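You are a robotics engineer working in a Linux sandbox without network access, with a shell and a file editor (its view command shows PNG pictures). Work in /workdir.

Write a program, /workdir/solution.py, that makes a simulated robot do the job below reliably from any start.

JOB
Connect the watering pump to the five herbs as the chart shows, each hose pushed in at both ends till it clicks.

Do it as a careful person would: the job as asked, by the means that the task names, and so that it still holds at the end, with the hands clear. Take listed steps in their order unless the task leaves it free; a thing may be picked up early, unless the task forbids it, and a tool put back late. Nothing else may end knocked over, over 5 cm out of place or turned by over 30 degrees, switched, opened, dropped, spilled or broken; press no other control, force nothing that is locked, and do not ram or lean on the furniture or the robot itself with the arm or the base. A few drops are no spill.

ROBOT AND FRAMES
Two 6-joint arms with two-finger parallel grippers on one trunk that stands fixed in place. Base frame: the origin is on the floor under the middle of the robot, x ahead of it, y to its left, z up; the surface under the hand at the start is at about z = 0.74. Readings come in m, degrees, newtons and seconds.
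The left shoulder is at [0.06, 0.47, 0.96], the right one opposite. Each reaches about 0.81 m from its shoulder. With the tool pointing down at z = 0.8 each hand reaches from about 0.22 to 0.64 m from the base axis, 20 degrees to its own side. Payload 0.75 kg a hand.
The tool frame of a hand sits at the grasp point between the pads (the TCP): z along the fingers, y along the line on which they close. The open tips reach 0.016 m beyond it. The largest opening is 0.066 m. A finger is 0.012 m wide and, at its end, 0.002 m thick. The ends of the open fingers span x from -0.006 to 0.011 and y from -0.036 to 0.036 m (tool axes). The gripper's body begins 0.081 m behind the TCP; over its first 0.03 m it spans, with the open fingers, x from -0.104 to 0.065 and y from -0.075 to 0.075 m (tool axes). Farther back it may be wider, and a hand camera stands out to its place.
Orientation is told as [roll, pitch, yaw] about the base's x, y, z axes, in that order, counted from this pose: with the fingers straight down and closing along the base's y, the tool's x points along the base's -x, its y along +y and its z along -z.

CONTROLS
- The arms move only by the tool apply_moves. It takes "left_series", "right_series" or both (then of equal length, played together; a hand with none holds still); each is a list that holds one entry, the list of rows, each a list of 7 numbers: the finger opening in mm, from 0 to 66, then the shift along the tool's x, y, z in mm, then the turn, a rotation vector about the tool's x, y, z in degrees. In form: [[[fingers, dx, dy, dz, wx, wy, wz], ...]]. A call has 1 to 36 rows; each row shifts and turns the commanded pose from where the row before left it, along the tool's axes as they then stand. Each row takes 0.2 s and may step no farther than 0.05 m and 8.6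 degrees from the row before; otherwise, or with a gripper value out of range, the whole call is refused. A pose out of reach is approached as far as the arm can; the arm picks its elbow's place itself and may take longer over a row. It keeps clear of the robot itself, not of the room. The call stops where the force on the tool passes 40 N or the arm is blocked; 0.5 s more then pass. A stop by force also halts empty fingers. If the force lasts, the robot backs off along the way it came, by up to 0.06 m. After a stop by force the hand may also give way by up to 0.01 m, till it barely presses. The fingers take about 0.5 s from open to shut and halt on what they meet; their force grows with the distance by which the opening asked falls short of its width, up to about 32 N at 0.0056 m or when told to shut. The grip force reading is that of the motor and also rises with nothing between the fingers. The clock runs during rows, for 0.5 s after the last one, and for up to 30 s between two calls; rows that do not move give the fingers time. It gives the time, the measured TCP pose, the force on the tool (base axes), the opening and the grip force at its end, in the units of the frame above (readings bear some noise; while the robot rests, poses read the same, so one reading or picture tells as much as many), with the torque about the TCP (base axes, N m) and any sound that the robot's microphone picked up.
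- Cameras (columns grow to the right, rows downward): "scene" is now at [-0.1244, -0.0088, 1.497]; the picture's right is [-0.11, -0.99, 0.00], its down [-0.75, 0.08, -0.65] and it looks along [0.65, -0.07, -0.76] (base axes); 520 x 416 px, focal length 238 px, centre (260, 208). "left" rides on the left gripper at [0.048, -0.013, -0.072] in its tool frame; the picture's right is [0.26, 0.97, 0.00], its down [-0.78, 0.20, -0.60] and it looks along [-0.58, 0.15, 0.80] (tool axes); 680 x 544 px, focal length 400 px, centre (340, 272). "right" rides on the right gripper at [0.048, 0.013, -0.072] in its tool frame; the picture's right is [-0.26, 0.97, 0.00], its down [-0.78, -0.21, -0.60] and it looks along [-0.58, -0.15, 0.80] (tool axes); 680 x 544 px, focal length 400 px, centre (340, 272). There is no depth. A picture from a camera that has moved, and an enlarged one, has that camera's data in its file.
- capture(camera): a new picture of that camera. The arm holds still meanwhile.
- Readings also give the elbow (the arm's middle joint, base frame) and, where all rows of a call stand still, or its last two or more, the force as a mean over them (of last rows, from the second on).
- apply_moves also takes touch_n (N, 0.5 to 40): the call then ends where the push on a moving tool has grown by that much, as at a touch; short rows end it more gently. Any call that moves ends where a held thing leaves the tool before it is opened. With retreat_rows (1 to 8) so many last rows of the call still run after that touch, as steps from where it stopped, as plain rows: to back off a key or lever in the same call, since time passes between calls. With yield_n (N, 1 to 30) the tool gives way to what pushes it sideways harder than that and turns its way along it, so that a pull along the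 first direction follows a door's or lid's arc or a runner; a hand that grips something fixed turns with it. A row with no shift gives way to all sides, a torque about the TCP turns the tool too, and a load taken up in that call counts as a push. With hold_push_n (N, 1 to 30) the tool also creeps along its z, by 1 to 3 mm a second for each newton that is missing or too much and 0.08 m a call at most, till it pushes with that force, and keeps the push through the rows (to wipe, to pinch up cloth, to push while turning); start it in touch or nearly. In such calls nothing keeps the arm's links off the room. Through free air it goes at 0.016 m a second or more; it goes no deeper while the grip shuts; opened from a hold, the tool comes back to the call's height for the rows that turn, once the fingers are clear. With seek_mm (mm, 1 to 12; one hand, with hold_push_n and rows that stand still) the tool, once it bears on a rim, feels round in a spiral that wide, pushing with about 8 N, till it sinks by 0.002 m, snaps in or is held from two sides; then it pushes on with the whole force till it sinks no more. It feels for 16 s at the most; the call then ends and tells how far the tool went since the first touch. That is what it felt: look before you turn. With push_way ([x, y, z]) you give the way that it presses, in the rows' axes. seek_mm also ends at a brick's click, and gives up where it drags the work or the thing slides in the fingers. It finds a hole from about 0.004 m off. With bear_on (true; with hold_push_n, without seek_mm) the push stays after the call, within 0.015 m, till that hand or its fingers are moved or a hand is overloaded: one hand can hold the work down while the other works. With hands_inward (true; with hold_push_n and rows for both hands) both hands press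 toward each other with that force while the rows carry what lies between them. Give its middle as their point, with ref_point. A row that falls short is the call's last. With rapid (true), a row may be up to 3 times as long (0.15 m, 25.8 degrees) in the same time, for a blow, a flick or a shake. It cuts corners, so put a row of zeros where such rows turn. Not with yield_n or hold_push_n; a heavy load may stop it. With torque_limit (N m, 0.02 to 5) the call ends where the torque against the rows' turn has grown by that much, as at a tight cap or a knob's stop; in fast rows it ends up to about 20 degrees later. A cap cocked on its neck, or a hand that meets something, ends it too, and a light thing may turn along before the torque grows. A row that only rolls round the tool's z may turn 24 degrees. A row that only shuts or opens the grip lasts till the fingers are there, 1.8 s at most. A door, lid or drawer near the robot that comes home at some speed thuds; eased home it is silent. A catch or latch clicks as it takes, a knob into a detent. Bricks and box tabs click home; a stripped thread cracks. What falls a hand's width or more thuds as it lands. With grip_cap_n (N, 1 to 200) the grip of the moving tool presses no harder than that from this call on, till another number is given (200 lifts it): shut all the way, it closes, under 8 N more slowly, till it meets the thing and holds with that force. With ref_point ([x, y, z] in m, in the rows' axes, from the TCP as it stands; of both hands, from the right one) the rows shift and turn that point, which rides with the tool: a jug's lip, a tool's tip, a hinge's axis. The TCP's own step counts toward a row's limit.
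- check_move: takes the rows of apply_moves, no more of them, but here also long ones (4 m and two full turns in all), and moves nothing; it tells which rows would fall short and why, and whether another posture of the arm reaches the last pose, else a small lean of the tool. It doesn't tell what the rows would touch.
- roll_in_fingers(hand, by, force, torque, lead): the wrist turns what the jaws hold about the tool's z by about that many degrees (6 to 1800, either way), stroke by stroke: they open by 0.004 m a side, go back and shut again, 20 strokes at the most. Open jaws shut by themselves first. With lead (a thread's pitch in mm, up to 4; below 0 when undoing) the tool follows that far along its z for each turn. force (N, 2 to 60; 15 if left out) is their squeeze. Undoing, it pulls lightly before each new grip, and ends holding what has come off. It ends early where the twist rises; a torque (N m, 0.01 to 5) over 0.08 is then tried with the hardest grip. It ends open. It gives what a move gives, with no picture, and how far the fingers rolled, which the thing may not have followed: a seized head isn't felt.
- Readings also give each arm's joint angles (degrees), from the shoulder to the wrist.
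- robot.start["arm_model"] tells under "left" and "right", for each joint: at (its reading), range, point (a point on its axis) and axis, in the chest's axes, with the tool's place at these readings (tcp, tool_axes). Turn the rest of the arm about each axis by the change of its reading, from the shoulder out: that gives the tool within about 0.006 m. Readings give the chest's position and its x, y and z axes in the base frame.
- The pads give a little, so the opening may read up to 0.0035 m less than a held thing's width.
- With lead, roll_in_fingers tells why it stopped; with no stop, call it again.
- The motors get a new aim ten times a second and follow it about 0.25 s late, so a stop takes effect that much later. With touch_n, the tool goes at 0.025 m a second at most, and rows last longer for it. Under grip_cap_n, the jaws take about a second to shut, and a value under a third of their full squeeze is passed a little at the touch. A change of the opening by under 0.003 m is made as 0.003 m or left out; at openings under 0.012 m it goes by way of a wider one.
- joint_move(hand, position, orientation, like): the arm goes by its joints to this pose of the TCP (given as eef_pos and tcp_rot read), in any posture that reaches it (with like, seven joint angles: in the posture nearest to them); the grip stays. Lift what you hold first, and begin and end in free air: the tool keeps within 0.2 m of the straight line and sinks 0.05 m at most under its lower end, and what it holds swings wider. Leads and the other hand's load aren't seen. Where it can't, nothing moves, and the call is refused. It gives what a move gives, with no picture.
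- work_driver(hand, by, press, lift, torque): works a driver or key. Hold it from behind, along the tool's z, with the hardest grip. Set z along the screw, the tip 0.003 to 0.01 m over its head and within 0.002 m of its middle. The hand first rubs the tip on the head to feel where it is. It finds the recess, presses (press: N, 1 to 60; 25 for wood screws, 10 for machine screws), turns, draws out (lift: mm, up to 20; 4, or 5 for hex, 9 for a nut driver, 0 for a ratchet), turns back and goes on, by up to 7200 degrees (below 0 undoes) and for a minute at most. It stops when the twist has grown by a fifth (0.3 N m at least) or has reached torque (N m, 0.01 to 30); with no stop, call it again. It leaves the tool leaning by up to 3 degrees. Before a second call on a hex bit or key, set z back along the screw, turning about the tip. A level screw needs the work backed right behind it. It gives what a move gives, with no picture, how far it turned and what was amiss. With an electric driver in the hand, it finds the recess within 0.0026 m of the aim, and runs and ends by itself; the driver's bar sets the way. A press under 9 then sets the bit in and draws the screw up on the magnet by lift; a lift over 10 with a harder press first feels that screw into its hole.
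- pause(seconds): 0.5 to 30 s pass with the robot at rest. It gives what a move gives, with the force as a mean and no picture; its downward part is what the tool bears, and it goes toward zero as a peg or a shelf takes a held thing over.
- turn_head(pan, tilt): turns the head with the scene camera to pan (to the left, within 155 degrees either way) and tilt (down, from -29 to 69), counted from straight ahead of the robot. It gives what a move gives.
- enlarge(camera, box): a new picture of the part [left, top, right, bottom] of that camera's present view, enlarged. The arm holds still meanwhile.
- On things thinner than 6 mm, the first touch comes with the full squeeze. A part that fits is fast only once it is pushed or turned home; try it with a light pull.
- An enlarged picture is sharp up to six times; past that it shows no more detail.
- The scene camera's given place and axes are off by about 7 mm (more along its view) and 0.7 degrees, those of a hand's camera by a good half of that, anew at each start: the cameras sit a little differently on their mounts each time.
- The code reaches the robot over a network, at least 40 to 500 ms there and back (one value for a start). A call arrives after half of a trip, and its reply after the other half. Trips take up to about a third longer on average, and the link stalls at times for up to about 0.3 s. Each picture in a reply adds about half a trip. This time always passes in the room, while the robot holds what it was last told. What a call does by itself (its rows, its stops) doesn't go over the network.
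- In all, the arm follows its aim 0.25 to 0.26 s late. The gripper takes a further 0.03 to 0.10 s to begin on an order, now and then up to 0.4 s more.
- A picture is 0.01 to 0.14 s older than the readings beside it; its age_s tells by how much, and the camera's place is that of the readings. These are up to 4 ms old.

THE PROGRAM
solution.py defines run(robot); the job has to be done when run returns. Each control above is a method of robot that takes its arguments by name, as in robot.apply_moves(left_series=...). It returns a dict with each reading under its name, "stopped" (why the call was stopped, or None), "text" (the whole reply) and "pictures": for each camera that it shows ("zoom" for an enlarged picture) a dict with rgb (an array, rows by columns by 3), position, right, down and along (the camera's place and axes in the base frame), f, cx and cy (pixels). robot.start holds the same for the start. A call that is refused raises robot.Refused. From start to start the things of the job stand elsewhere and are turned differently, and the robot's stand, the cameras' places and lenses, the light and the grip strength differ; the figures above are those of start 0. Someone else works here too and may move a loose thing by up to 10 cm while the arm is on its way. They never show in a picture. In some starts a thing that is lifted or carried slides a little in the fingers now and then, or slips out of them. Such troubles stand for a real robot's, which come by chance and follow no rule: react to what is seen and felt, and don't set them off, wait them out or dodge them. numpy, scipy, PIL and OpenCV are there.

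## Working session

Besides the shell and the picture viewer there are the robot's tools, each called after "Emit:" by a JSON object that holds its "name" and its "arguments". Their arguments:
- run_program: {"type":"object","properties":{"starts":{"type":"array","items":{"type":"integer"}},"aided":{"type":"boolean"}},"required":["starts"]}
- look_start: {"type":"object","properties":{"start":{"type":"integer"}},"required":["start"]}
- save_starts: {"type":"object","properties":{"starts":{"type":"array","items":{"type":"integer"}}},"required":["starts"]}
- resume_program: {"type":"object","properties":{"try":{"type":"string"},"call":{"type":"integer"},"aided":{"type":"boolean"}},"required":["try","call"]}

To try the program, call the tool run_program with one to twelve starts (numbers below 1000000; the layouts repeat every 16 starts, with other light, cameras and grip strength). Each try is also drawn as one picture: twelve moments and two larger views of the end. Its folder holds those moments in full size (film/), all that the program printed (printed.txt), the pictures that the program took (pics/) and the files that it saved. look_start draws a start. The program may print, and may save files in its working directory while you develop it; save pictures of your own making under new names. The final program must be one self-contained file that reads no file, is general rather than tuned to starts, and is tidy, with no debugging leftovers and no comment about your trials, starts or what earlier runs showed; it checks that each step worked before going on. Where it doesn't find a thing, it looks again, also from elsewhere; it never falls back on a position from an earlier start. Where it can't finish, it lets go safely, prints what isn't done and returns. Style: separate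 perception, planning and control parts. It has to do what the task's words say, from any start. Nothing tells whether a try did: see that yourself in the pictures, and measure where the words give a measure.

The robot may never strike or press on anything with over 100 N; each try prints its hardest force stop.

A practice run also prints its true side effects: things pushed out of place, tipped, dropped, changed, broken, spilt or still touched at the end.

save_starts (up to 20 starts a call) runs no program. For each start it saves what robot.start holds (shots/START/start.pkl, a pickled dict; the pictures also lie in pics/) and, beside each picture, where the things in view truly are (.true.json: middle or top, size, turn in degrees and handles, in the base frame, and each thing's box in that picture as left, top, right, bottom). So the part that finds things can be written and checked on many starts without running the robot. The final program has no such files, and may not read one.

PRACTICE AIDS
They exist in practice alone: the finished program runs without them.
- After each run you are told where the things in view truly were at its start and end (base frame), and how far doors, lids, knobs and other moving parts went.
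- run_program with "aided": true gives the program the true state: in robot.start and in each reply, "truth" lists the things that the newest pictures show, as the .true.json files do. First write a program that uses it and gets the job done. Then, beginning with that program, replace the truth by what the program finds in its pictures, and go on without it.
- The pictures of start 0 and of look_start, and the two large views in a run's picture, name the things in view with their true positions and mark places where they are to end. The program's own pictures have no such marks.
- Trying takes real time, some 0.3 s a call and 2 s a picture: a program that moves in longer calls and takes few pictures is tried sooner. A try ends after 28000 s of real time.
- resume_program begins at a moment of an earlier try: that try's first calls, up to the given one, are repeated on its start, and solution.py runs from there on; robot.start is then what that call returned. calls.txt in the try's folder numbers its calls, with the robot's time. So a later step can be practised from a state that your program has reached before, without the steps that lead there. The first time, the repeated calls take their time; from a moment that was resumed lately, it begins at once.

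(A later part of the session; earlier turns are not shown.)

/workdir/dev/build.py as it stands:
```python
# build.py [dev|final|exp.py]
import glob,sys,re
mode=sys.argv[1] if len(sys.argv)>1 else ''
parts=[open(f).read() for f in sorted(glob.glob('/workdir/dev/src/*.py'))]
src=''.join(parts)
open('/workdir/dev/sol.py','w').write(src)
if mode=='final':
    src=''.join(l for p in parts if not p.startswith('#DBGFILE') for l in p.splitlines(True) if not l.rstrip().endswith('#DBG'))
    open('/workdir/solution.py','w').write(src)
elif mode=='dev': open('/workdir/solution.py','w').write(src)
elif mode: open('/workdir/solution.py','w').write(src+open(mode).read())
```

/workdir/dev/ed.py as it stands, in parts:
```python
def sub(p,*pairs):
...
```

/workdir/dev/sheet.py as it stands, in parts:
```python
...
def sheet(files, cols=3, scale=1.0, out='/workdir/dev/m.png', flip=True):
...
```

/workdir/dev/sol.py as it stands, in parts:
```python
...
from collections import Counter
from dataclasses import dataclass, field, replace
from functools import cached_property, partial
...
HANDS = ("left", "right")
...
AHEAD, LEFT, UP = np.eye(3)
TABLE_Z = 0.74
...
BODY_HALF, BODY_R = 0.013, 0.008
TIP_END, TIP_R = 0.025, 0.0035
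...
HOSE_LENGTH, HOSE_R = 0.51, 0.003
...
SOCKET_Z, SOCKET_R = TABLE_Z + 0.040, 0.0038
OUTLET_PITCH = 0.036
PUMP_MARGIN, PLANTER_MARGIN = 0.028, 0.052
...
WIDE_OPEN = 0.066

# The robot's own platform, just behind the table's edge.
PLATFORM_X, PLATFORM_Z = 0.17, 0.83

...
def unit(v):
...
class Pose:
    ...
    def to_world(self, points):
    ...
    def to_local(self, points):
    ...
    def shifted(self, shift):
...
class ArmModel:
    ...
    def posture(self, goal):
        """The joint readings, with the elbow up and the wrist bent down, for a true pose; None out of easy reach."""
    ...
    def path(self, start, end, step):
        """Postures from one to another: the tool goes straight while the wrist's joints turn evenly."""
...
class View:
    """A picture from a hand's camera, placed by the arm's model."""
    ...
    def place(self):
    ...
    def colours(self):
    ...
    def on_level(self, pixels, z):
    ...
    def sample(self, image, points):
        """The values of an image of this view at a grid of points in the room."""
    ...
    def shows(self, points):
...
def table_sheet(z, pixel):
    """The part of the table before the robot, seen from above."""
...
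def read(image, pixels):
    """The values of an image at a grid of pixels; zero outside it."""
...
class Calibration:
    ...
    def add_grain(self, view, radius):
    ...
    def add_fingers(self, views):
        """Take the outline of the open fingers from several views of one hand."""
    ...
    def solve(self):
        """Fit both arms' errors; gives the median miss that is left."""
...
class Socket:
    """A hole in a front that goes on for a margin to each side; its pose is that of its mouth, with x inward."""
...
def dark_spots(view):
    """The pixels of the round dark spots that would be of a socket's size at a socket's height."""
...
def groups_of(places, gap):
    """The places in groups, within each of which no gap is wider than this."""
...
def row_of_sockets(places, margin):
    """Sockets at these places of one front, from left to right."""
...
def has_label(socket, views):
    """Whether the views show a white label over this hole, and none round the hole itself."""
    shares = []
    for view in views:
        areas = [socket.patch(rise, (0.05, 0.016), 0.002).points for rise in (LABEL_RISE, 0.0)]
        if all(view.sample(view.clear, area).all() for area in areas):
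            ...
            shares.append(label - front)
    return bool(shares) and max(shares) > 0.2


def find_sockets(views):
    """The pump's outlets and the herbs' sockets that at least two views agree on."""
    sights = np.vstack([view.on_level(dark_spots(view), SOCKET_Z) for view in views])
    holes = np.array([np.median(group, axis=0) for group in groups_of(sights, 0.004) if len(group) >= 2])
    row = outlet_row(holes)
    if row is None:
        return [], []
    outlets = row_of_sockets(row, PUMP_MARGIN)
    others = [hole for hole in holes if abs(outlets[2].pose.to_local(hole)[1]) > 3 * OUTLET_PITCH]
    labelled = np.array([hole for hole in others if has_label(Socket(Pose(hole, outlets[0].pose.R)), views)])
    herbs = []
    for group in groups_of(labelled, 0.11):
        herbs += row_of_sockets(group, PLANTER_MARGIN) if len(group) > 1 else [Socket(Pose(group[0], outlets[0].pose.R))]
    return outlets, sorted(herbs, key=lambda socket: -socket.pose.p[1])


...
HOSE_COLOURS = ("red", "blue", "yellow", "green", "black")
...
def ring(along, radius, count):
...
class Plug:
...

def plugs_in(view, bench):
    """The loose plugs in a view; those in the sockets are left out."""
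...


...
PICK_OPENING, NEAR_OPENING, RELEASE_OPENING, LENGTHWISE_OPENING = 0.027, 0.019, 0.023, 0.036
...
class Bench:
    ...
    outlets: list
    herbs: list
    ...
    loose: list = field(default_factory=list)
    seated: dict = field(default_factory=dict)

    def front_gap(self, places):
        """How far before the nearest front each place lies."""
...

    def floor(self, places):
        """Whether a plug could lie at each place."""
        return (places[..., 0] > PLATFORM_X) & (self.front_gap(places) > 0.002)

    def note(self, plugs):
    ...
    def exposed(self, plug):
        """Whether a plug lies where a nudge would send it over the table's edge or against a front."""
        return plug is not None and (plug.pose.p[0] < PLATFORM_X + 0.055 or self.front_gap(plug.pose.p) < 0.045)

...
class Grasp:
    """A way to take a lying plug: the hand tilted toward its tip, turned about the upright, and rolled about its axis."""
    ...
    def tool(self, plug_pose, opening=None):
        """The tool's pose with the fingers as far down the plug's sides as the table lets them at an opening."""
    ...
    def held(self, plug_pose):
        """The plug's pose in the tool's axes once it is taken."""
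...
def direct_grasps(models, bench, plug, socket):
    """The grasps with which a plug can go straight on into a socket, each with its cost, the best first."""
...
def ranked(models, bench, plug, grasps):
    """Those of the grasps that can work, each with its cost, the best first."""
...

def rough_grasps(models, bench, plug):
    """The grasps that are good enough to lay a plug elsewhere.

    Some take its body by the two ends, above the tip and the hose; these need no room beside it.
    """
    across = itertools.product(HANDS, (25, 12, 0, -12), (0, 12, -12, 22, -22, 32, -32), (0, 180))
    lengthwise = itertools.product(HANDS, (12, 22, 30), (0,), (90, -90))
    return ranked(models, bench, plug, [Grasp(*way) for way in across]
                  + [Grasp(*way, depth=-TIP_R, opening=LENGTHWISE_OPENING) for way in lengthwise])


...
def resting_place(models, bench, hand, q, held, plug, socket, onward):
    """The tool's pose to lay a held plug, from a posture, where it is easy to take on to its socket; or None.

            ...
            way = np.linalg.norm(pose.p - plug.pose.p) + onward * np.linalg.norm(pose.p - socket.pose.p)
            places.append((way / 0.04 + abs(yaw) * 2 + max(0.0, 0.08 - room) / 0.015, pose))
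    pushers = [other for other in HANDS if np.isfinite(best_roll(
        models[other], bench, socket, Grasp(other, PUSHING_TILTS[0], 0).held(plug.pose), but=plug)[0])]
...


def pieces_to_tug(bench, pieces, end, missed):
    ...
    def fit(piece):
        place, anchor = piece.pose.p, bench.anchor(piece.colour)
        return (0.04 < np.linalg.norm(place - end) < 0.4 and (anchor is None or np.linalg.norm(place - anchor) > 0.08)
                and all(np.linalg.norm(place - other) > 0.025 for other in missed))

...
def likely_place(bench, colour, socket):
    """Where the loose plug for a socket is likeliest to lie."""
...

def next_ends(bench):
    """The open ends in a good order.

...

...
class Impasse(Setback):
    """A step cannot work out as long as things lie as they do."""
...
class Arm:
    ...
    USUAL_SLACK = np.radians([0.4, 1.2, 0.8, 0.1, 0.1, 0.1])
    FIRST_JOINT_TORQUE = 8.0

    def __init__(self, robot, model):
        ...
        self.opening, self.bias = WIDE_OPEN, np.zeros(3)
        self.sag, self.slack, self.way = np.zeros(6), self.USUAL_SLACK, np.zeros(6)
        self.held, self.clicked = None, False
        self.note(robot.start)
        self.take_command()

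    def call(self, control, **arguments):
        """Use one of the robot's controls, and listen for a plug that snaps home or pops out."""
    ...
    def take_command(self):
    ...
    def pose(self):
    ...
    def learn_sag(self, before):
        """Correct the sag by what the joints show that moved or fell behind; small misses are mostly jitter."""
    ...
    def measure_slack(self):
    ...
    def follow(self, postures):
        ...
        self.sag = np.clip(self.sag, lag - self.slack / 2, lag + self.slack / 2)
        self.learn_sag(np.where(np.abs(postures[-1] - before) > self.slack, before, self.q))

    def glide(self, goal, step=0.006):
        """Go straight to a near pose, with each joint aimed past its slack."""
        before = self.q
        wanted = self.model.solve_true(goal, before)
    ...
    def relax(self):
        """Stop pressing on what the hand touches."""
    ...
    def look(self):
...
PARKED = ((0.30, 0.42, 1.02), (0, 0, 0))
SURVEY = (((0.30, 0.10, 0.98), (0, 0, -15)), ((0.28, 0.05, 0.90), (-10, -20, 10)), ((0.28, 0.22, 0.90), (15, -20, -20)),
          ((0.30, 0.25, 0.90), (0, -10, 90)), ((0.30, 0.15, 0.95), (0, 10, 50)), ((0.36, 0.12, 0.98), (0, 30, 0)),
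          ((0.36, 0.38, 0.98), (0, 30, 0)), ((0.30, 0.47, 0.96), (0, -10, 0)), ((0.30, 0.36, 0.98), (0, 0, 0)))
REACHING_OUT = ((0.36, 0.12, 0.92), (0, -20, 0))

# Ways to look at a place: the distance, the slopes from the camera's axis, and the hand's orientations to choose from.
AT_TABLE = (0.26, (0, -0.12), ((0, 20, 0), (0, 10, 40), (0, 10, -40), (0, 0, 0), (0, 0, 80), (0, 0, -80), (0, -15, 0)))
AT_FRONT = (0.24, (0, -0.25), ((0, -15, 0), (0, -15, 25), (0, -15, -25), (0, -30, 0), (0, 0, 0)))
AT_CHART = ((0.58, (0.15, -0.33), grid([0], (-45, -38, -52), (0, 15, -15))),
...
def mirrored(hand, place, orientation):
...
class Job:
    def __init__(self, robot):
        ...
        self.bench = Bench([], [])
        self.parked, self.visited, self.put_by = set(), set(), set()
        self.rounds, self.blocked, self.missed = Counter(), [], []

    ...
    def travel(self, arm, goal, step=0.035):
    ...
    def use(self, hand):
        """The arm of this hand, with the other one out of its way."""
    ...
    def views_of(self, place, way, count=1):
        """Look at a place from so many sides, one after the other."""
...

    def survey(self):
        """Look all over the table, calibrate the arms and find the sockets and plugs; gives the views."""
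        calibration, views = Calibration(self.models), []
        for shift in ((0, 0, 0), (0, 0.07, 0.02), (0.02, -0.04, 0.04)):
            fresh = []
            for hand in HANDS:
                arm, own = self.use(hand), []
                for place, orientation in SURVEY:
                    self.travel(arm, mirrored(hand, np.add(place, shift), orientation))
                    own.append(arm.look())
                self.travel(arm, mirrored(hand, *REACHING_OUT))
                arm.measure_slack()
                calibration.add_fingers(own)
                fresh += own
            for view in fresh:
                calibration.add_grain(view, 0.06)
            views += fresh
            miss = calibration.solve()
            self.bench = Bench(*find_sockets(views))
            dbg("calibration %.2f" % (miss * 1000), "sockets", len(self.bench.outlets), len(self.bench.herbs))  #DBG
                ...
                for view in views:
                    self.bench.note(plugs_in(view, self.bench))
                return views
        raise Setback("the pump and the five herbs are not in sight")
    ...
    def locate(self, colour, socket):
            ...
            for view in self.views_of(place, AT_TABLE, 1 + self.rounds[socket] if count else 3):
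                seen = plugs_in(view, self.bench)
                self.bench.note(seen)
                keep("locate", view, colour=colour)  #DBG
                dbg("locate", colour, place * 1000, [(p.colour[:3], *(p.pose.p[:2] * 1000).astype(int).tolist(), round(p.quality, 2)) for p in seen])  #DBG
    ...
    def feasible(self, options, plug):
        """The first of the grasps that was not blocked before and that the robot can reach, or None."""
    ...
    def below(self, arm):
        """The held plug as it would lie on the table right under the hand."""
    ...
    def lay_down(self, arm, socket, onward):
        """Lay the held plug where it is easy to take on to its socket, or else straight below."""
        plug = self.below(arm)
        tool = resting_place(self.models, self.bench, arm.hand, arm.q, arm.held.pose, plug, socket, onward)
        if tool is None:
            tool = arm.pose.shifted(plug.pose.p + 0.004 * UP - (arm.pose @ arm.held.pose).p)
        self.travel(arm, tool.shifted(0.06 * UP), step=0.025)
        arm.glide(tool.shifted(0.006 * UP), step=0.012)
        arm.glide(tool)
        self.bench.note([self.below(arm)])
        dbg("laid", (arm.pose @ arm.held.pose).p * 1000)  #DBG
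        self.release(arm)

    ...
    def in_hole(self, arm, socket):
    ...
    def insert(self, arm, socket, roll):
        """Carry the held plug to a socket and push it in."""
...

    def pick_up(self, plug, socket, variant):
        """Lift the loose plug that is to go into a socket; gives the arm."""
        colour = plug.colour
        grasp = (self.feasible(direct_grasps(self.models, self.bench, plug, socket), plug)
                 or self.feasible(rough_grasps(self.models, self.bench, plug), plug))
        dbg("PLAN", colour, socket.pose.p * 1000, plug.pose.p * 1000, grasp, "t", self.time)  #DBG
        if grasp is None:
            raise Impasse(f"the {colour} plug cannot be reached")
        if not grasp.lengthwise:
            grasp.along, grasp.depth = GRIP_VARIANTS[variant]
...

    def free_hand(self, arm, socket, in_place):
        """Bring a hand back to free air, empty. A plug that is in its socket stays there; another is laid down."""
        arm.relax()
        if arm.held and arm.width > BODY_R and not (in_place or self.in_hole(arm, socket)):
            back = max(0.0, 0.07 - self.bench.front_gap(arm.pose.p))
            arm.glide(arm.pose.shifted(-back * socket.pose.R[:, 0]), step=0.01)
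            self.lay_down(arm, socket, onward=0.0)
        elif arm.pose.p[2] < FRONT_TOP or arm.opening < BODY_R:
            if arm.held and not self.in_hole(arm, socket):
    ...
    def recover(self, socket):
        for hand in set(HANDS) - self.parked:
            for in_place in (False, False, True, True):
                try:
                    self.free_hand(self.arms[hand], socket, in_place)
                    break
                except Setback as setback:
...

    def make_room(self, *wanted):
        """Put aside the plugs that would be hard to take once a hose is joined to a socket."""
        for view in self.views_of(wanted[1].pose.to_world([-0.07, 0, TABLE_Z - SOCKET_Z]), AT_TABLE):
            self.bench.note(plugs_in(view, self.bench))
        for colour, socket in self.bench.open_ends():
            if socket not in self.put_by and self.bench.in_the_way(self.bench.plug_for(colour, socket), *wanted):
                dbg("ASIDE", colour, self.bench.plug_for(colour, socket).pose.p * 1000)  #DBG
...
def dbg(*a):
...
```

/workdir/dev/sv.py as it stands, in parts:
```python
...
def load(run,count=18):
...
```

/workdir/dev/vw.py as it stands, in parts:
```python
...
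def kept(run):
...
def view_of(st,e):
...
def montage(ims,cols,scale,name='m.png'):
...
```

View /workdir/dev/m.png

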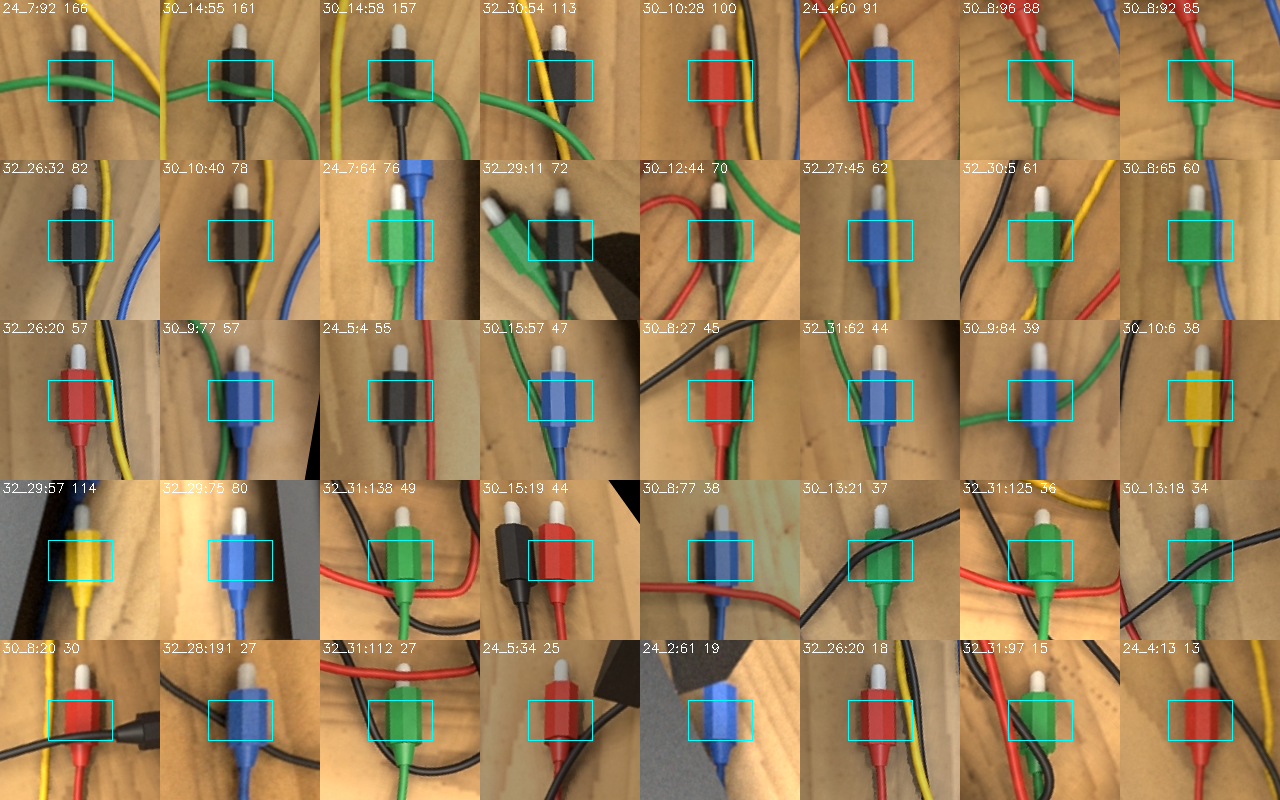

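```bash
cd /workdir/dev; cat > t48.py <<'E'
import glob,os,pickle,re,numpy as np
out=[]
for d in [d for p in ('024','030','032') for d in sorted(glob.glob(f'/workdir/runs/{p}_*'))]:
    if not os.path.exists(d+'/views.pkl'): continue
    f=open(d+'/views.pkl','rb'); K=[]
    while True:
        try: e=pickle.load(f); e.pop('rgb'); K.append(e)
        except EOFError: break
    for col in ('red','blue','yellow','green','black'):
        T=[(e['n'],e['kind'],e.get('colour'),[np.array(t['centre'])*1000 for t in e['truth'] or [] if t['name']==col+' plug']) for e in K]
        # first time a plug is before a socket
        ins=[(n,p) for n,k,c,P in T if k=='held' and c==col for p in P if 770<p[2]<792 and p[0]>405]
        if not ins: continue
        n0,sock=ins[0]
        pick=[(n,P) for n,k,c,P in T if k=='hover' and c==col and n<n0]
        if not pick: continue
        np_=pick[-1][0]; tool=np.array([e for e in K if e['n']==np_][0]['plug'][0])*1000
        before=[p for n,k,c,P in T if n<=np_ for p in P if np.linalg.norm(p-tool)>250]
        after=[p for n,k,c,P in T if n>n0+1 and k in('locate','hover','tug') for p in P if p[2]<765]
        if before and after:
            b,a=before[-1],after[0]; out.append((np.linalg.norm((b-sock)[:2]),os.path.basename(d),col,tool[:2].round().tolist(),sock[:2].round().tolist(),b[:2].round().tolist(),(a-b)[:2].round().tolist()))
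for o in sorted(out):
    if o[5][0]<330: print(int(o[0]),o[1][1:3]+'_'+o[1][9:],o[2][:3],*[[int(v) for v in x] for x in o[3:]])
print('dx of the rest',sorted(int(o[6][0]) for o in out if o[5][0]>=330))
E
python t48.py
```

```text
167 30_14 blu [273, -370] [471, 95] [327, 181] [17, 118]
181 32_26 blu [311, -386] [424, 45] [289, 166] [7, 119]
186 30_10 blu [312, -386] [417, 43] [277, 166] [-1, 110]
188 32_17 blu [253, -402] [470, 97] [291, 157] [-10, 54]
197 30_12 blu [252, -445] [423, 45] [236, 107] [0, 71]
206 30_3 gre [289, 285] [419, -83] [312, -260] [12, -7]
210 32_28 blu [253, -444] [422, 46] [221, 108] [-31, 77]
213 30_3 blu [218, -343] [421, 41] [281, 202] [0, 58]
213 24_6 gre [379, 414] [421, 21] [265, -125] [0, -35]
214 24_4 yel [439, 446] [422, 93] [316, -94] [-23, -46]
226 24_5 gre [338, 355] [470, -29] [320, -199] [12, -110]
227 30_13 blu [208, -424] [420, -54] [282, 127] [24, 72]
230 24_6 blu [311, -107] [420, 129] [251, 286] [-5, 6]
233 32_28 yel [215, 325] [416, -10] [308, -217] [12, -98]
236 30_12 yel [214, 326] [419, -9] [314, -221] [9, -47]
236 32_29 blu [201, -424] [418, -57] [274, 131] [23, 73]
239 32_29 gre [364, 114] [419, -164] [262, -345] [0, 7]
240 32_17 gre [264, 347] [473, -32] [307, -206] [9, -47]
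242 24_7 blu [216, -487] [421, -55] [212, 68] [-4, 68]
247 30_3 yel [233, 312] [420, -12] [307, -232] [17, -35]
247 32_27 gre [252, 315] [418, -30] [283, -238] [13, -37]
248 24_5 blu [287, -315] [469, 92] [267, 237] [-9, 48]
253 30_9 gre [355, 177] [420, -84] [277, -293] [7, -6]
258 30_8 yel [432, 340] [419, 39] [320, -200] [1, -10]
260 24_4 blu [313, -116] [421, 127] [224, 298] [-4, 4]
261 24_4 gre [223, 374] [421, 20] [253, -181] [17, -127]
277 32_31 gre [282, -101] [423, -61] [148, -98] [-27, 20]
294 32_26 gre [247, 228] [419, -79] [259, -326] [9, -53]
295 30_10 gre [249, 228] [420, -78] [259, -326] [11, -54]
296 24_0 gre [257, 241] [420, -78] [245, -317] [4, -97]
303 30_13 gre [348, 60] [422, -164] [252, -415] [5, -7]
303 30_9 red [379, 329] [419, 64] [304, -217] [-3, -25]
314 24_2 blu [212, -232] [419, 93] [205, 324] [-5, 63]
315 32_27 blu [327, -176] [436, 82] [323, 377] [11, 85]
330 30_15 gre [289, 151] [423, -61] [245, -339] [4, -66]
332 32_26 bla [351, -256] [421, -24] [311, 290] [14, 94]
334 32_28 bla [411, -251] [422, -25] [318, 293] [6, 38]
335 30_12 bla [427, -246] [422, -27] [319, 292] [16, 48]
336 30_10 bla [353, -256] [418, -29] [311, 290] [14, 82]
341 24_7 gre [326, 86] [419, -163] [223, -443] [0, 0]
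343 24_0 blu [225, -234] [423, 45] [215, 318] [0, 52]
344 32_28 gre [350, 152] [421, -64] [322, -394] [-22, -19]
348 24_2 gre [245, 235] [424, -31] [230, -321] [-1, -82]
368 30_12 gre [425, 117] [419, -64] [315, -418] [-33, -43]
411 32_27 yel [342, 189] [420, 42] [291, -349] [1, -3]
422 24_2 yel [317, 192] [422, 39] [296, -364] [3, -20]
429 30_13 yel [220, 41] [420, -92] [288, -501] [6, -48]
430 32_29 yel [204, 36] [419, -92] [288, -502] [5, -48]
599 32_31 yel [435, -336] [419, -387] [322, 205] [15, -108]
601 30_15 yel [351, -333] [418, -386] [322, 208] [23, -105]
679 30_9 blu [281, 178] [418, 288] [267, -375] [-27, 197]
dx of the rest [-69, -38, -33, -26, -20, -19, -14, -13, -9, -9, -6, -6, -5, -3, -3, -1, 2, 3, 3, 3, 3, 3, 4, 5, 5, 5, 5, 6, 6, 7, 7, 8, 9, 11, 12, 12, 13, 13, 17, 18, 19, 22, 24, 25, 25, 25, 26, 26, 34, 35, 36, 41]
```

```bash
cd /workdir/dev; cat > t49.py <<'E'
from sv import *
ys=np.arange(-0.55,0.56,0.025)
def cover(V,x):
    out=[]
    for y in ys:
        s=Socket(Pose(np.array([x,y,SOCKET_Z]),np.eye(3))); pts=s.pose.to_world(ring(0,0.008,8))
        out.append(sum(v.shows(pts) and unit(s.pose.p-v.camera.p)[0]>0.45 and np.linalg.norm(s.pose.p-v.camera.p)<0.45 for v in V))
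    return ''.join(str(min(c,9)) for c in out)
for run in ['032_start24','032_start17','032_start28','032_start30']:
    models,V=load(run,18)
    print(cover(V,0.475),cover(V,0.53))
def fake(m,place,ori):
    v=View.__new__(View); v.model=m; v.rgb=V[0].rgb; v.f=400; v.centre=V[0].centre; v.q=m.posture(mirrored(m.hand,place,ori)); v.opening=WIDE_OPEN
    if v.q is None: print('unreach',place,ori); return None
    v.place(); return v
for h in HANDS: models[h].error=models[h].error*0
for p in SURVEY+(((0.28,0.33,0.90),(0,-20,0)),((0.28,0.14,0.90),(0,-20,0)),((0.28,0.44,0.90),(0,-20,0)),((0.28,0.28,0.88),(0,-30,10)),((0.26,0.28,0.92),(0,-35,0))):
    v=fake(models['left'],*p)
    if v: print(cover([v],0.475),cover([v],0.53),p)
print(ys[[0,10,22,34,44]])
E
python t49.py
```

```text
133333122332123332333432234433223332334333211 333333334443344445445545444444465544444344331
113333243332312333333443223443223332232233311 333343333454234444544555444445436444344333331
112333333343231334232343322343312333223333331 133343343444333444454454444444443554344334333
113333233233222333323343322333222333343333321 133333343445634444454565455444335544443334331
000000000000000000001111111111100000010000000 000000000000000000011111111111100000000000000 ((0.3, 0.1, 0.98), (0, 0, -15))
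000000000000000000000011111111100000000000000 000000000000000000000111111111111000000000000 ((0.28, 0.05, 0.9), (-10, -20, 10))
000000000000000000000000000111111111001111100 000000000000000000000000011111111111000001000 ((0.28, 0.22, 0.9), (15, -20, -20))
000000000000000000000000000000000000000000000 000000000000000000000000000000000000000000000 ((0.3, 0.25, 0.9), (0, -10, 90))
000000000000000000000000000000011111110000000 000000000000000000000000000000001111111000000 ((0.3, 0.15, 0.95), (0, 10, 50))
000000000000000000000000000000000000000000000 000000000000000000000001111111111110000000000 ((0.36, 0.12, 0.98), (0, 30, 0))
000000000000000000000000000000000000000000000 000000000000000000000000000000000111111111111 ((0.36, 0.38, 0.98), (0, 30, 0))
000000000000000000000000000000000000001111111 000000000000000000000000000000000000011111111 ((0.3, 0.47, 0.96), (0, -10, 0))
000000000000000000000000000000000111111111110 000000000000000000000000000000000111111111111 ((0.3, 0.36, 0.98), (0, 0, 0))
000000000000000000000000000000000111111110000 000000000000000000000000000000001111111111100 ((0.28, 0.33, 0.9), (0, -20, 0))
000000000000000000000000011111111100000000000 000000000000000000000000111111111110000000000 ((0.28, 0.14, 0.9), (0, -20, 0))
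000000000000000000000000000000000000011111111 000000000000000000000000000000000000111111111 ((0.28, 0.44, 0.9), (0, -20, 0))
000000000000000000000000000000001111111110000 000000000000000000000000000000001111111111100 ((0.28, 0.28, 0.88), (0, -30, 10))
000000000000000000000000011100011111111000011 000000000000000000000000000000111111111100000 ((0.26, 0.28, 0.92), (0, -35, 0))
[-0.6 -0.3  0.   0.3  0.6]
```

```bash
cd /workdir/dev; rm -rf src_bak4; cp -r src src_bak4; cat ed.py; cat > e50.py <<'E'
from ed import *
sub('src/40_sockets.py',
('''    return bool(shares) and max(shares) > 0.2
''','''    return bool(shares) and np.median(shares) > 0.2
'''),
('''    """The pump's outlets and the herbs' sockets that at least two views agree on."""
    sights = np.vstack([view.on_level(dark_spots(view), SOCKET_Z) for view in views])
    holes = np.array([np.median(group, axis=0) for group in groups_of(sights, 0.004) if len(group) >= 2])
''','''    """The pump's outlets, and the herbs' sockets in line with them, that at least two views agree on."""
    sights = np.vstack([view.on_level(dark_spots(view), SOCKET_Z) for view in views])
    groups = sorted(groups_of(sights, 0.004), key=len, reverse=True)
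    holes = np.array([np.median(group, axis=0) for group in groups if len(group) >= 2])
'''),
('''    others = [hole for hole in holes if abs(outlets[2].pose.to_local(hole)[1]) > 3 * OUTLET_PITCH]
    labelled = np.array([hole for hole in others if has_label(Socket(Pose(hole, outlets[0].pose.R)), views)])
    herbs = []
    for group in groups_of(labelled, 0.11):
        herbs += row_of_sockets(group, PLANTER_MARGIN) if len(group) > 1 else [Socket(Pose(group[0], outlets[0].pose.R))]
''','''    pump, labelled, herbs = outlets[2].pose, [], []
    for hole in holes:
        behind, aside, _ = np.abs(pump.to_local(hole))
        apart = aside > 3 * OUTLET_PITCH and all(np.linalg.norm(hole - other) > PLANTER_MARGIN for other in labelled)
        if apart and behind < 0.04 and has_label(Socket(Pose(hole, pump.R)), views):
            labelled.append(hole)
    for group in groups_of(np.array(labelled[:len(outlets)]), 0.11):
        herbs += row_of_sockets(group, PLANTER_MARGIN) if len(group) > 1 else [Socket(Pose(group[0], pump.R))]
'''))
sub('src/50_plugs.py',
('''def plugs_in(view, bench):''','''class HoseMap:
    """Where hoses were last seen to lie on the table."""

    def __init__(self):
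        self.sheet = table_sheet(TABLE_Z + HOSE_R, 0.002)
        self.marks = {colour: np.zeros(self.sheet.shape, np.float32) for colour in HOSE_COLOURS}

    def note(self, view):
        points = self.sheet.points
        shown = (view.sample(view.clear, points) > 0) & (unit(view.camera.p - points)[..., 2] > 0.6)
        shown &= points[..., 0] > TABLE_EDGE + 0.005
        for colour, marks in self.marks.items():
            marks[shown] = view.sample(view.colours[colour], points)[shown] > 0.65

    def others(self, plug, along, across):
        """One where another hose lies, on a grid of places along and across a plug."""
        places = plug.pose.to_world(np.stack(np.meshgrid(along, across, [0.0]), axis=-1)[:, :, 0])
        pixels = self.sheet.pixels(places)
        return np.max([read(marks, pixels) for colour, marks in self.marks.items() if colour != plug.colour], axis=0)

    def hems_in(self, plug):
        """Whether another hose runs along a plug's side, where the fingers would pinch it too."""
        along, across = np.linspace(-0.01, 0.01, 9), BODY_R + np.linspace(0.0005, 0.005, 4)
        return any(self.others(plug, along, side * across).max(axis=0).mean() > 0.55 for side in (1, -1))

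    def clutter(self, plug):
        """The share of the ground round a plug that other hoses cover."""
        return float(self.others(plug, np.linspace(-0.024, 0.024, 13), np.linspace(-0.018, 0.018, 13)).mean())


def plugs_in(view, bench):'''))
sub('src/00_head.py',
('''# The robot's own platform, just behind the table's edge.
PLATFORM_X, PLATFORM_Z = 0.17, 0.83''','''# The table's near edge, and the robot's own platform just behind it.
TABLE_EDGE, PLATFORM_X, PLATFORM_Z = 0.185, 0.17, 0.83'''),
('dataclass, field, replace','dataclass, field'))
sub('src/60_plan.py',
('''    seated: dict = field(default_factory=dict)
''','''    seated: dict = field(default_factory=dict)
    hoses: HoseMap = field(default_factory=HoseMap)
'''),
('''        return (places[..., 0] > PLATFORM_X) & (self.front_gap(places) > 0.002)
''','''        behind = self.outlets[2].pose.to_local(places)[..., 0]
        return (places[..., 0] > PLATFORM_X) & (behind < 0.08) & (self.front_gap(places) > 0.002)

    def scan(self, view):
        """Take in the plugs and hoses that a view shows; gives the plugs."""
        plugs = plugs_in(view, self)
        self.note(plugs)
        self.hoses.note(view)
        return plugs
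'''),
('plug.pose.p[0] < PLATFORM_X + 0.055 or','plug.pose.p[0] < TABLE_EDGE + 0.06 or'),
('''def rough_grasps(models, bench, plug):
    """The grasps that are good enough to lay a plug elsewhere.

    Some take its body by the two ends, above the tip and the hose; these need no room beside it.
    """
    across = itertools.product(HANDS, (25, 12, 0, -12), (0, 12, -12, 22, -22, 32, -32), (0, 180))
    lengthwise = itertools.product(HANDS, (12, 22, 30), (0,), (90, -90))
    return ranked(models, bench, plug, [Grasp(*way) for way in across]
                  + [Grasp(*way, depth=-TIP_R, opening=LENGTHWISE_OPENING) for way in lengthwise])
''','''def lengthwise_grasps(models, bench, plug):
    """The grasps that take a plug's body by its two ends, above the tip and the hose; they need no room beside it."""
    ways = itertools.product(HANDS, (12, 22, 30), (0,), (90, -90))
    return ranked(models, bench, plug, (Grasp(*way, depth=-TIP_R, opening=LENGTHWISE_OPENING) for way in ways))


def rough_grasps(models, bench, plug):
    """The grasps that are good enough to lay a plug elsewhere."""
    ways = itertools.product(HANDS, (25, 12, 0, -12), (0, 12, -12, 22, -22, 32, -32), (0, 180))
    across = ranked(models, bench, plug, (Grasp(*way) for way in ways))
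    return sorted(across + lengthwise_grasps(models, bench, plug), key=lambda option: option[0])
'''),
('''            places.append((way / 0.04 + abs(yaw) * 2 + max(0.0, 0.08 - room) / 0.015, pose))
''','''            clutter = bench.hoses.clutter(Plug(plug.colour, pose, 1.0))
            places.append((way / 0.04 + abs(yaw) * 2 + max(0.0, 0.08 - room) / 0.015 + clutter / 0.05, pose))
'''),
('np.linalg.norm(place - anchor) > 0.08)','np.linalg.norm(place - anchor) > 0.14)'))
sub('src/70_control.py',
('''        self.sag, self.slack, self.way = np.zeros(6), self.USUAL_SLACK, np.zeros(6)
''','''        self.sag = self.unladen_sag = self.way = np.zeros(6)
        self.slack = self.USUAL_SLACK
'''),
('''                self.take_command()
                raise Setback''','''                self.take_command()
                self.sag = np.clip(self.sag, self.unladen_sag - self.SAG_RANGE, self.unladen_sag + self.SAG_RANGE)
                raise Setback'''),
('''    FIRST_JOINT_TORQUE = 8.0
''','''    SAG_RANGE, FIRST_JOINT_TORQUE = np.radians(0.5), 8.0
'''),
('''        self.learn_sag(np.where(np.abs(postures[-1] - before) > self.slack, before, self.q))
''','''        self.learn_sag(np.where(np.abs(postures[-1] - before) > self.slack, before, self.q))
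        if self.opening:
            self.unladen_sag = self.sag
        dbg("sag", np.round(np.degrees(self.sag), 2).tolist(), self.opening)  #DBG
'''))
sub('src/80_job.py',
('''SURVEY = (((0.30, 0.10, 0.98), (0, 0, -15)), ((0.28, 0.05, 0.90), (-10, -20, 10)), ((0.28, 0.22, 0.90), (15, -20, -20)),
          ((0.30, 0.25, 0.90), (0, -10, 90)), ((0.30, 0.15, 0.95), (0, 10, 50)), ((0.36, 0.12, 0.98), (0, 30, 0)),
          ((0.36, 0.38, 0.98), (0, 30, 0)), ((0.30, 0.47, 0.96), (0, -10, 0)), ((0.30, 0.36, 0.98), (0, 0, 0)))
''','''SURVEY = (((0.30, 0.10, 0.98), (0, 0, -15)), ((0.28, 0.05, 0.90), (-10, -20, 10)),
          ((0.28, 0.22, 0.90), (15, -20, -20)), ((0.28, 0.27, 0.89), (0, -25, 10)),
          ((0.30, 0.25, 0.90), (0, -10, 90)), ((0.30, 0.15, 0.95), (0, 10, 50)),
          ((0.36, 0.12, 0.98), (0, 30, 0)), ((0.36, 0.38, 0.98), (0, 30, 0)),
          ((0.30, 0.47, 0.96), (0, -10, 0)), ((0.28, 0.43, 0.90), (0, -20, 0)),
          ((0.30, 0.36, 0.98), (0, 0, 0)))
SURVEY_SHIFTS = ((0, 0, 0), (0, 0.06, 0.02), (0.02, -0.03, 0.03))
'''),
('''        for shift in ((0, 0, 0), (0, 0.07, 0.02), (0.02, -0.04, 0.04)):
            fresh = []
            for hand in HANDS:
                arm, own = self.use(hand), []
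                for place, orientation in SURVEY:
                    self.travel(arm, mirrored(hand, np.add(place, shift), orientation))
                    own.append(arm.look())
                self.travel(arm, mirrored(hand, *REACHING_OUT))
                arm.measure_slack()
                calibration.add_fingers(own)
                fresh += own
            for view in fresh:
                calibration.add_grain(view, 0.06)
            views += fresh
            miss = calibration.solve()
''','''        for shift in SURVEY_SHIFTS:
            for hand in HANDS:
                own = self.sweep(self.use(hand), shift)
                calibration.add_fingers(own)
                for view in own:
                    calibration.add_grain(view, 0.06)
                views += own
            miss = calibration.solve()
'''),
('''                    self.bench.note(plugs_in(view, self.bench))
                return views''','''                    self.bench.scan(view)
                return views'''),
('''    def survey(self):
''','''    def sweep(self, arm, shift):
        """Take pictures all over one hand's half of the table, and feel how slack its joints are."""
        views = []
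        for place, orientation in SURVEY:
            tool = mirrored(arm.hand, np.add(place, shift), orientation)
            if arm.model.posture(tool) is not None:
                self.travel(arm, tool)
                views.append(arm.look())
        self.travel(arm, mirrored(arm.hand, *REACHING_OUT))
        arm.measure_slack()
        return views

    def survey(self):
'''),
('''                seen = plugs_in(view, self.bench)
                self.bench.note(seen)
''','''                seen = self.bench.scan(view)
'''),
('''        self.parked, self.visited, self.put_by = set(), set(), set()
''','''        self.parked, self.visited, self.put_by, self.freed = set(), set(), set(), set()
'''),
('''        """Lay the held plug where it is easy to take on to its socket, or else straight below."""
        plug = self.below(arm)
        tool = resting_place(self.models, self.bench, arm.hand, arm.q, arm.held.pose, plug, socket, onward)
        if tool is None:
            tool = arm.pose.shifted(plug.pose.p + 0.004 * UP - (arm.pose @ arm.held.pose).p)
        self.travel(arm, tool.shifted(0.06 * UP), step=0.025)
        arm.glide(tool.shifted(0.006 * UP), step=0.012)
''','''        """Lay the held plug where it is easy to take on to its socket, or else straight below."""
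        tool = resting_place(self.models, self.bench, arm.hand, arm.q, arm.held.pose, self.below(arm), socket, onward)
        if tool is not None:
            self.travel(arm, tool.shifted(0.06 * UP), step=0.025)
        self.set_down(arm, tool)

    def set_down(self, arm, tool=None):
        """Lower the held plug, to a pose of the tool or straight down, and let go."""
        tool = tool or arm.pose.shifted(self.below(arm).pose.p + 0.005 * UP - (arm.pose @ arm.held.pose).p)
        arm.glide(tool.shifted(0.006 * UP), step=0.012)
'''),
('''    def pick_up(self, plug, socket, variant):
        """Lift the loose plug that is to go into a socket; gives the arm."""
        colour = plug.colour
        grasp = (self.feasible(direct_grasps(self.models, self.bench, plug, socket), plug)
                 or self.feasible(rough_grasps(self.models, self.bench, plug), plug))
        dbg("PLAN", colour, socket.pose.p * 1000, plug.pose.p * 1000, grasp, "t", self.time)  #DBG
        if grasp is None:
            raise Impasse(f"the {colour} plug cannot be reached")
''','''    def choose_grasp(self, plug, socket):
        """How to take a loose plug. One that lies along another hose is first freed from it."""
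        kinds = [partial(direct_grasps, socket=socket), rough_grasps]
        if socket not in self.freed and self.bench.hoses.hems_in(plug):
            dbg("HEMMED")  #DBG
            self.freed.add(socket)
            kinds.insert(0, lengthwise_grasps)
        for kind in kinds:
            grasp = self.feasible(kind(self.models, self.bench, plug), plug)
            if grasp is not None:
                return grasp
        dbg("PLAN", plug.colour, socket.pose.p * 1000, plug.pose.p * 1000, grasp, "t", self.time)  #DBG
        raise Impasse(f"the {plug.colour} plug cannot be reached")

    def pick_up(self, plug, socket, variant):
        """Lift the loose plug that is to go into a socket; gives the arm."""
        grasp = self.choose_grasp(plug, socket)
        dbg("PLAN", plug.colour, socket.pose.p * 1000, plug.pose.p * 1000, grasp, "t", self.time)  #DBG
'''),
('''    def free_hand(self, arm, socket, in_place):
        """Bring a hand back to free air, empty. A plug that is in its socket stays there; another is laid down."""
        arm.relax()
        if arm.held and arm.width > BODY_R and not (in_place or self.in_hole(arm, socket)):
            back = max(0.0, 0.07 - self.bench.front_gap(arm.pose.p))
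            arm.glide(arm.pose.shifted(-back * socket.pose.R[:, 0]), step=0.01)
            self.lay_down(arm, socket, onward=0.0)
        elif''','''    def free_hand(self, arm, socket, at_once):
        """Bring a hand back to free air, empty. A plug that is in its socket stays there; another is laid down."""
        snagged = arm.reading["stopped"]
        if not at_once:
            arm.relax()
        if arm.held and arm.width > BODY_R and not (at_once or self.in_hole(arm, socket)):
            back = max(0.0, 0.07 - self.bench.front_gap(arm.pose.p))
            arm.glide(arm.pose.shifted(-back * socket.pose.R[:, 0]), step=0.01)
            if snagged:
                self.set_down(arm)
            else:
                self.lay_down(arm, socket, onward=0.0)
        elif'''),
('''            for in_place in (False, False, True, True):
                try:
                    self.free_hand(self.arms[hand], socket, in_place)
''','''            for at_once in (False, False, True, True):
                try:
                    self.free_hand(self.arms[hand], socket, at_once)
'''),
('''    def make_room(self, *wanted):
        """Put aside the plugs that would be hard to take once a hose is joined to a socket."""
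        for view in self.views_of(wanted[1].pose.to_world([-0.07, 0, TABLE_Z - SOCKET_Z]), AT_TABLE):
            self.bench.note(plugs_in(view, self.bench))
''','''    def make_room(self, *wanted):
        """Put aside the plugs that would be hard to take once a hose is joined to a socket."""
        for place in places_at_risk(self.bench, *wanted):
            for view in self.views_of(place, AT_TABLE):
                self.bench.scan(view)
'''))
sub('src/60_plan.py',
('''def next_ends(bench):''','''def places_at_risk(bench, colour, socket):
    """Where plugs suffer when a hose is joined to a socket: at its other end, and under its overhang."""
    mate = bench.mate(colour, socket)
    other_end = [] if mate in bench.seated else [likely_place(bench, colour, mate)]
    return other_end + [socket.pose.to_world([-0.07, 0, TABLE_Z - SOCKET_Z])]


def next_ends(bench):'''))
E
python e50.py; python build.py dev; grep -n "replace(" sol.py; python t42.py 032_start24 36 | head -2; cat t12.py
```

```text
def sub(p,*pairs):
    s=open('/workdir/dev/src/'+p).read()
    for a,b in pairs:
        assert s.count(a)==1,(p,a,s.count(a))
        s=s.replace(a,b)
    open('/workdir/dev/src/'+p,'w').write(s)
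def cut(p,first,last,new):
    s=open('/workdir/dev/src/'+p).read(); i=s.index(first); j=s.index(last,i) if last else len(s)
    open('/workdir/dev/src/'+p,'w').write(s[:i]+new+s[j:])
[[476.0, 119.0, 780.0], [476.0, 83.0, 780.0], [475.0, 47.0, 780.0], [475.0, 11.0, 780.0], [475.0, -25.0, 780.0]]
[[477.0, 342.0, 780.0], [477.0, 242.0, 780.0], [474.0, -148.0, 780.0], [616.0, -178.0, 780.0], [489.0, -245.0, 780.0], [474.0, -248.0, 780.0], [473.0, -348.0, 780.0]]
from common import *
L=pickle.load(open('layouts.pkl','rb'))
CH=dict(red=(0,2),blue=(1,0),yellow=(2,4),black=(3,1),green=(4,3))
for s in map(int,sys.argv[1:] or range(16)):
    D,models,V=load(s); o,h=find_sockets(V); t=time.time()
    B=Bench(o,h,{},[Plug(c,lying(p,y),1) for c,p,y in L[s][1]]); out=[]
    for c,(i,j) in CH.items():
        ps=sorted([p for p in B.loose if p.colour==c],key=lambda p:-p.pose.p[1]); ss=sorted([o[i],h[j]],key=lambda k:-k.pose.p[1])
        for p,k in zip(ps,ss):
            d=direct_grasps(models,B,p,k)
            if d and d[0][0]<3: pass
            elif d: g=d[0][1]; out.append('%s:%s%d/%d(%.0f)'%(c[:3],g.hand[0],g.tilt_deg,g.roll_deg,d[0][0]))
            else:
                r=rough_grasps(models,B,p)
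                if not r: out.append(c[:3]+':NONE'); continue
                g=r[0][1]; t0=resting_place(models,B,g.hand,models[g.hand].posture(g.tool(p.pose)),g.held(p.pose),p,k,0.8)
                out.append('%s:*%s%d/%d%s(%.0f)%s->%s'%(c[:3],g.hand[0],g.tilt_deg,g.roll_deg,"y%d"%g.yaw_deg,r[0][0],(p.pose.p[:2]*1000).astype(int),None if t0 is None else ((t0@g.held(p.pose)).p[:2]*1000).astype(int)))
    print(s,'%.0fs'%(time.time()-t),*out)Traceback (most recent call last):
  File "/workdir/dev/e50.py", line 2, in <module>
    sub('src/40_sockets.py',
    ~~~^^^^^^^^^^^^^^^^^^^^^
    ('''    return bool(shares) and max(shares) > 0.2
    ^^^^^^^^^^^^^^^^^^^^^^^^^^^^^^^^^^^^^^^^^^^^^^^^^
    ...<22 lines>...
            herbs += row_of_sockets(group, PLANTER_MARGIN) if len(group) > 1 else [Socket(Pose(group[0], pump.R))]
            ^^^^^^^^^^^^^^^^^^^^^^^^^^^^^^^^^^^^^^^^^^^^^^^^^^^^^^^^^^^^^^^^^^^^^^^^^^^^^^^^^^^^^^^^^^^^^^^^^^^^^^
    '''))
    ^^^^^
  File "/workdir/dev/ed.py", line 2, in sub
    s=open('/workdir/dev/src/'+p).read()
      ~~~~^^^^^^^^^^^^^^^^^^^^^^^
FileNotFoundError: [Errno 2] No such file or directory: '/workdir/dev/src/src/40_sockets.py'
```

```bash
cd /workdir/dev; sed -i "s#sub('src/#sub('#" e50.py; python e50.py; python build.py dev; grep -n "replace(" sol.py; python t42.py 032_start24 36 | head -2; cat > t50.py <<'E'
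from vw import *
import os
sol.dbg=lambda *a: None
rows=pickle.load(open('t46.pkl','rb')); hits=[]; cur=None
for r in rows:
    if r['run']!=cur: cur=r['run']; st,K=kept(cur)
    v=view_of(st,K[r['n']]); H=HoseMap(); H.note(v); p=Plug(r['c'],Pose(*K[r['n']+1]['plug']),1)
    if H.hems_in(p): hits.append((r,H.clutter(p)))
print(len(hits)); ims=[]
for r,c in hits:
    im=np.clip(r['rgb']*(120/np.median(r['rgb'][r['clear']>0])),0,255).astype(np.uint8).copy(); cv2.putText(im,'%s_%s:%d %.2f'%(r['run'][1:3],r['run'][9:],r['n'],c),(2,12),0,0.42,(255,255,255),1); ims.append(im)
montage(ims,8,1)
E
python t50.py
```

```text
[[476.0, 119.0, 780.0], [476.0, 83.0, 780.0], [475.0, 47.0, 780.0], [475.0, 11.0, 780.0], [475.0, -25.0, 780.0]]
[[477.0, 342.0, 780.0], [477.0, 242.0, 780.0], [474.0, -148.0, 780.0], [474.0, -248.0, 780.0], [473.0, -348.0, 780.0]]
23
```

View /workdir/dev/m.png

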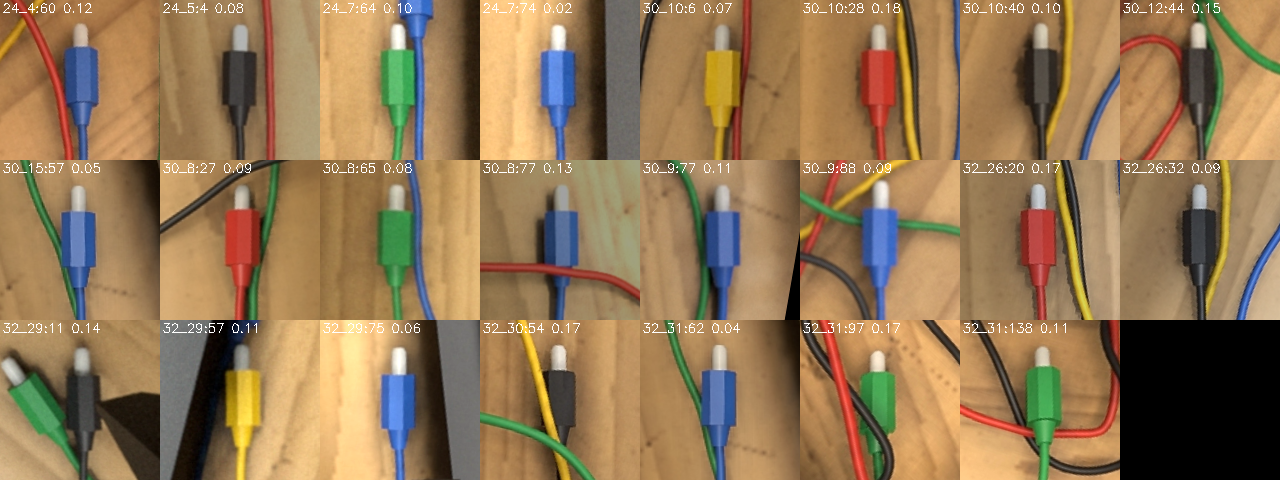

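```bash
cd /workdir/dev; cat > t51.py <<'E'
from vw import *
rows=pickle.load(open('t46.pkl','rb'))
X,Y=np.mgrid[:160,:160]; X=0.04-X*0.0005; Y=0.04-Y*0.0005
for k in ['24_7:74','32_29:57','32_29:75','30_8:77','30_9:88','32_31:138','32_31:97','32_26:20','30_13:21','30_8:20','32_28:191','24_4:13','30_10:28','24_5:34']:
    r=[r for r in rows if '%s_%s:%d'%(r['run'][1:3],r['run'][9:],r['n'])==k][0]
    z=(np.abs(X)<0.02)&(np.abs(Y)>0.0085)&(np.abs(Y)<0.018); b=r['maps']['black'].astype(float)*r['clear']; m=z&(b>0.65)
    rgb=r['rgb'][m].astype(float)
    print(k,m.sum(),np.percentile(b[m],[25,50,90]).round(2),np.median(rgb,axis=0),np.median(r['rgb'][r['clear']>0],axis=0))
E
python t51.py
```

```text
24_7:74 49 [0.66 0.67 0.72] [55. 42. 27.] [100.  94.  87.]
32_29:57 1056 [0.87 1.   1.  ] [ 7.  8. 11.] [130. 109.  96.]
32_29:75 601 [0.73 0.83 0.98] [63. 50. 36.] [100. 105.  97.]
30_8:77 210 [0.85 0.92 0.99] [66.  52.5 38.5] [245. 200. 146.]
30_9:88 170 [0.74 0.81 0.95] [65. 55. 47.] [136. 106.  78.]
32_31:138 309 [0.74 0.83 0.96] [43. 35. 28.] [127.  97.  60.]
32_31:97 178 [0.87 0.97 1.  ] [42.  37.5 32. ] [133.  98.  60.]
32_26:20 215 [0.74 0.81 0.99] [82. 69. 55.] [178. 142.  98.]
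30_13:21 384 [0.9 1.  1. ] [33. 31. 29.] [125. 102.  69.]
30_8:20 303 [0.84 0.96 1.  ] [48. 41. 34.] [140.  99.  59.]
32_28:191 212 [0.83 0.9  1.  ] [35. 29. 24.] [117.  85.  52.]
24_4:13 170 [0.81 0.94 1.  ] [55. 45. 36.] [175. 127.  76.]
30_10:28 193 [0.76 0.8  0.92] [82. 73. 61.] [186. 137.  82.]
24_5:34 255 [0.84 0.98 1.  ] [70. 57. 48.] [240. 188. 127.]
```

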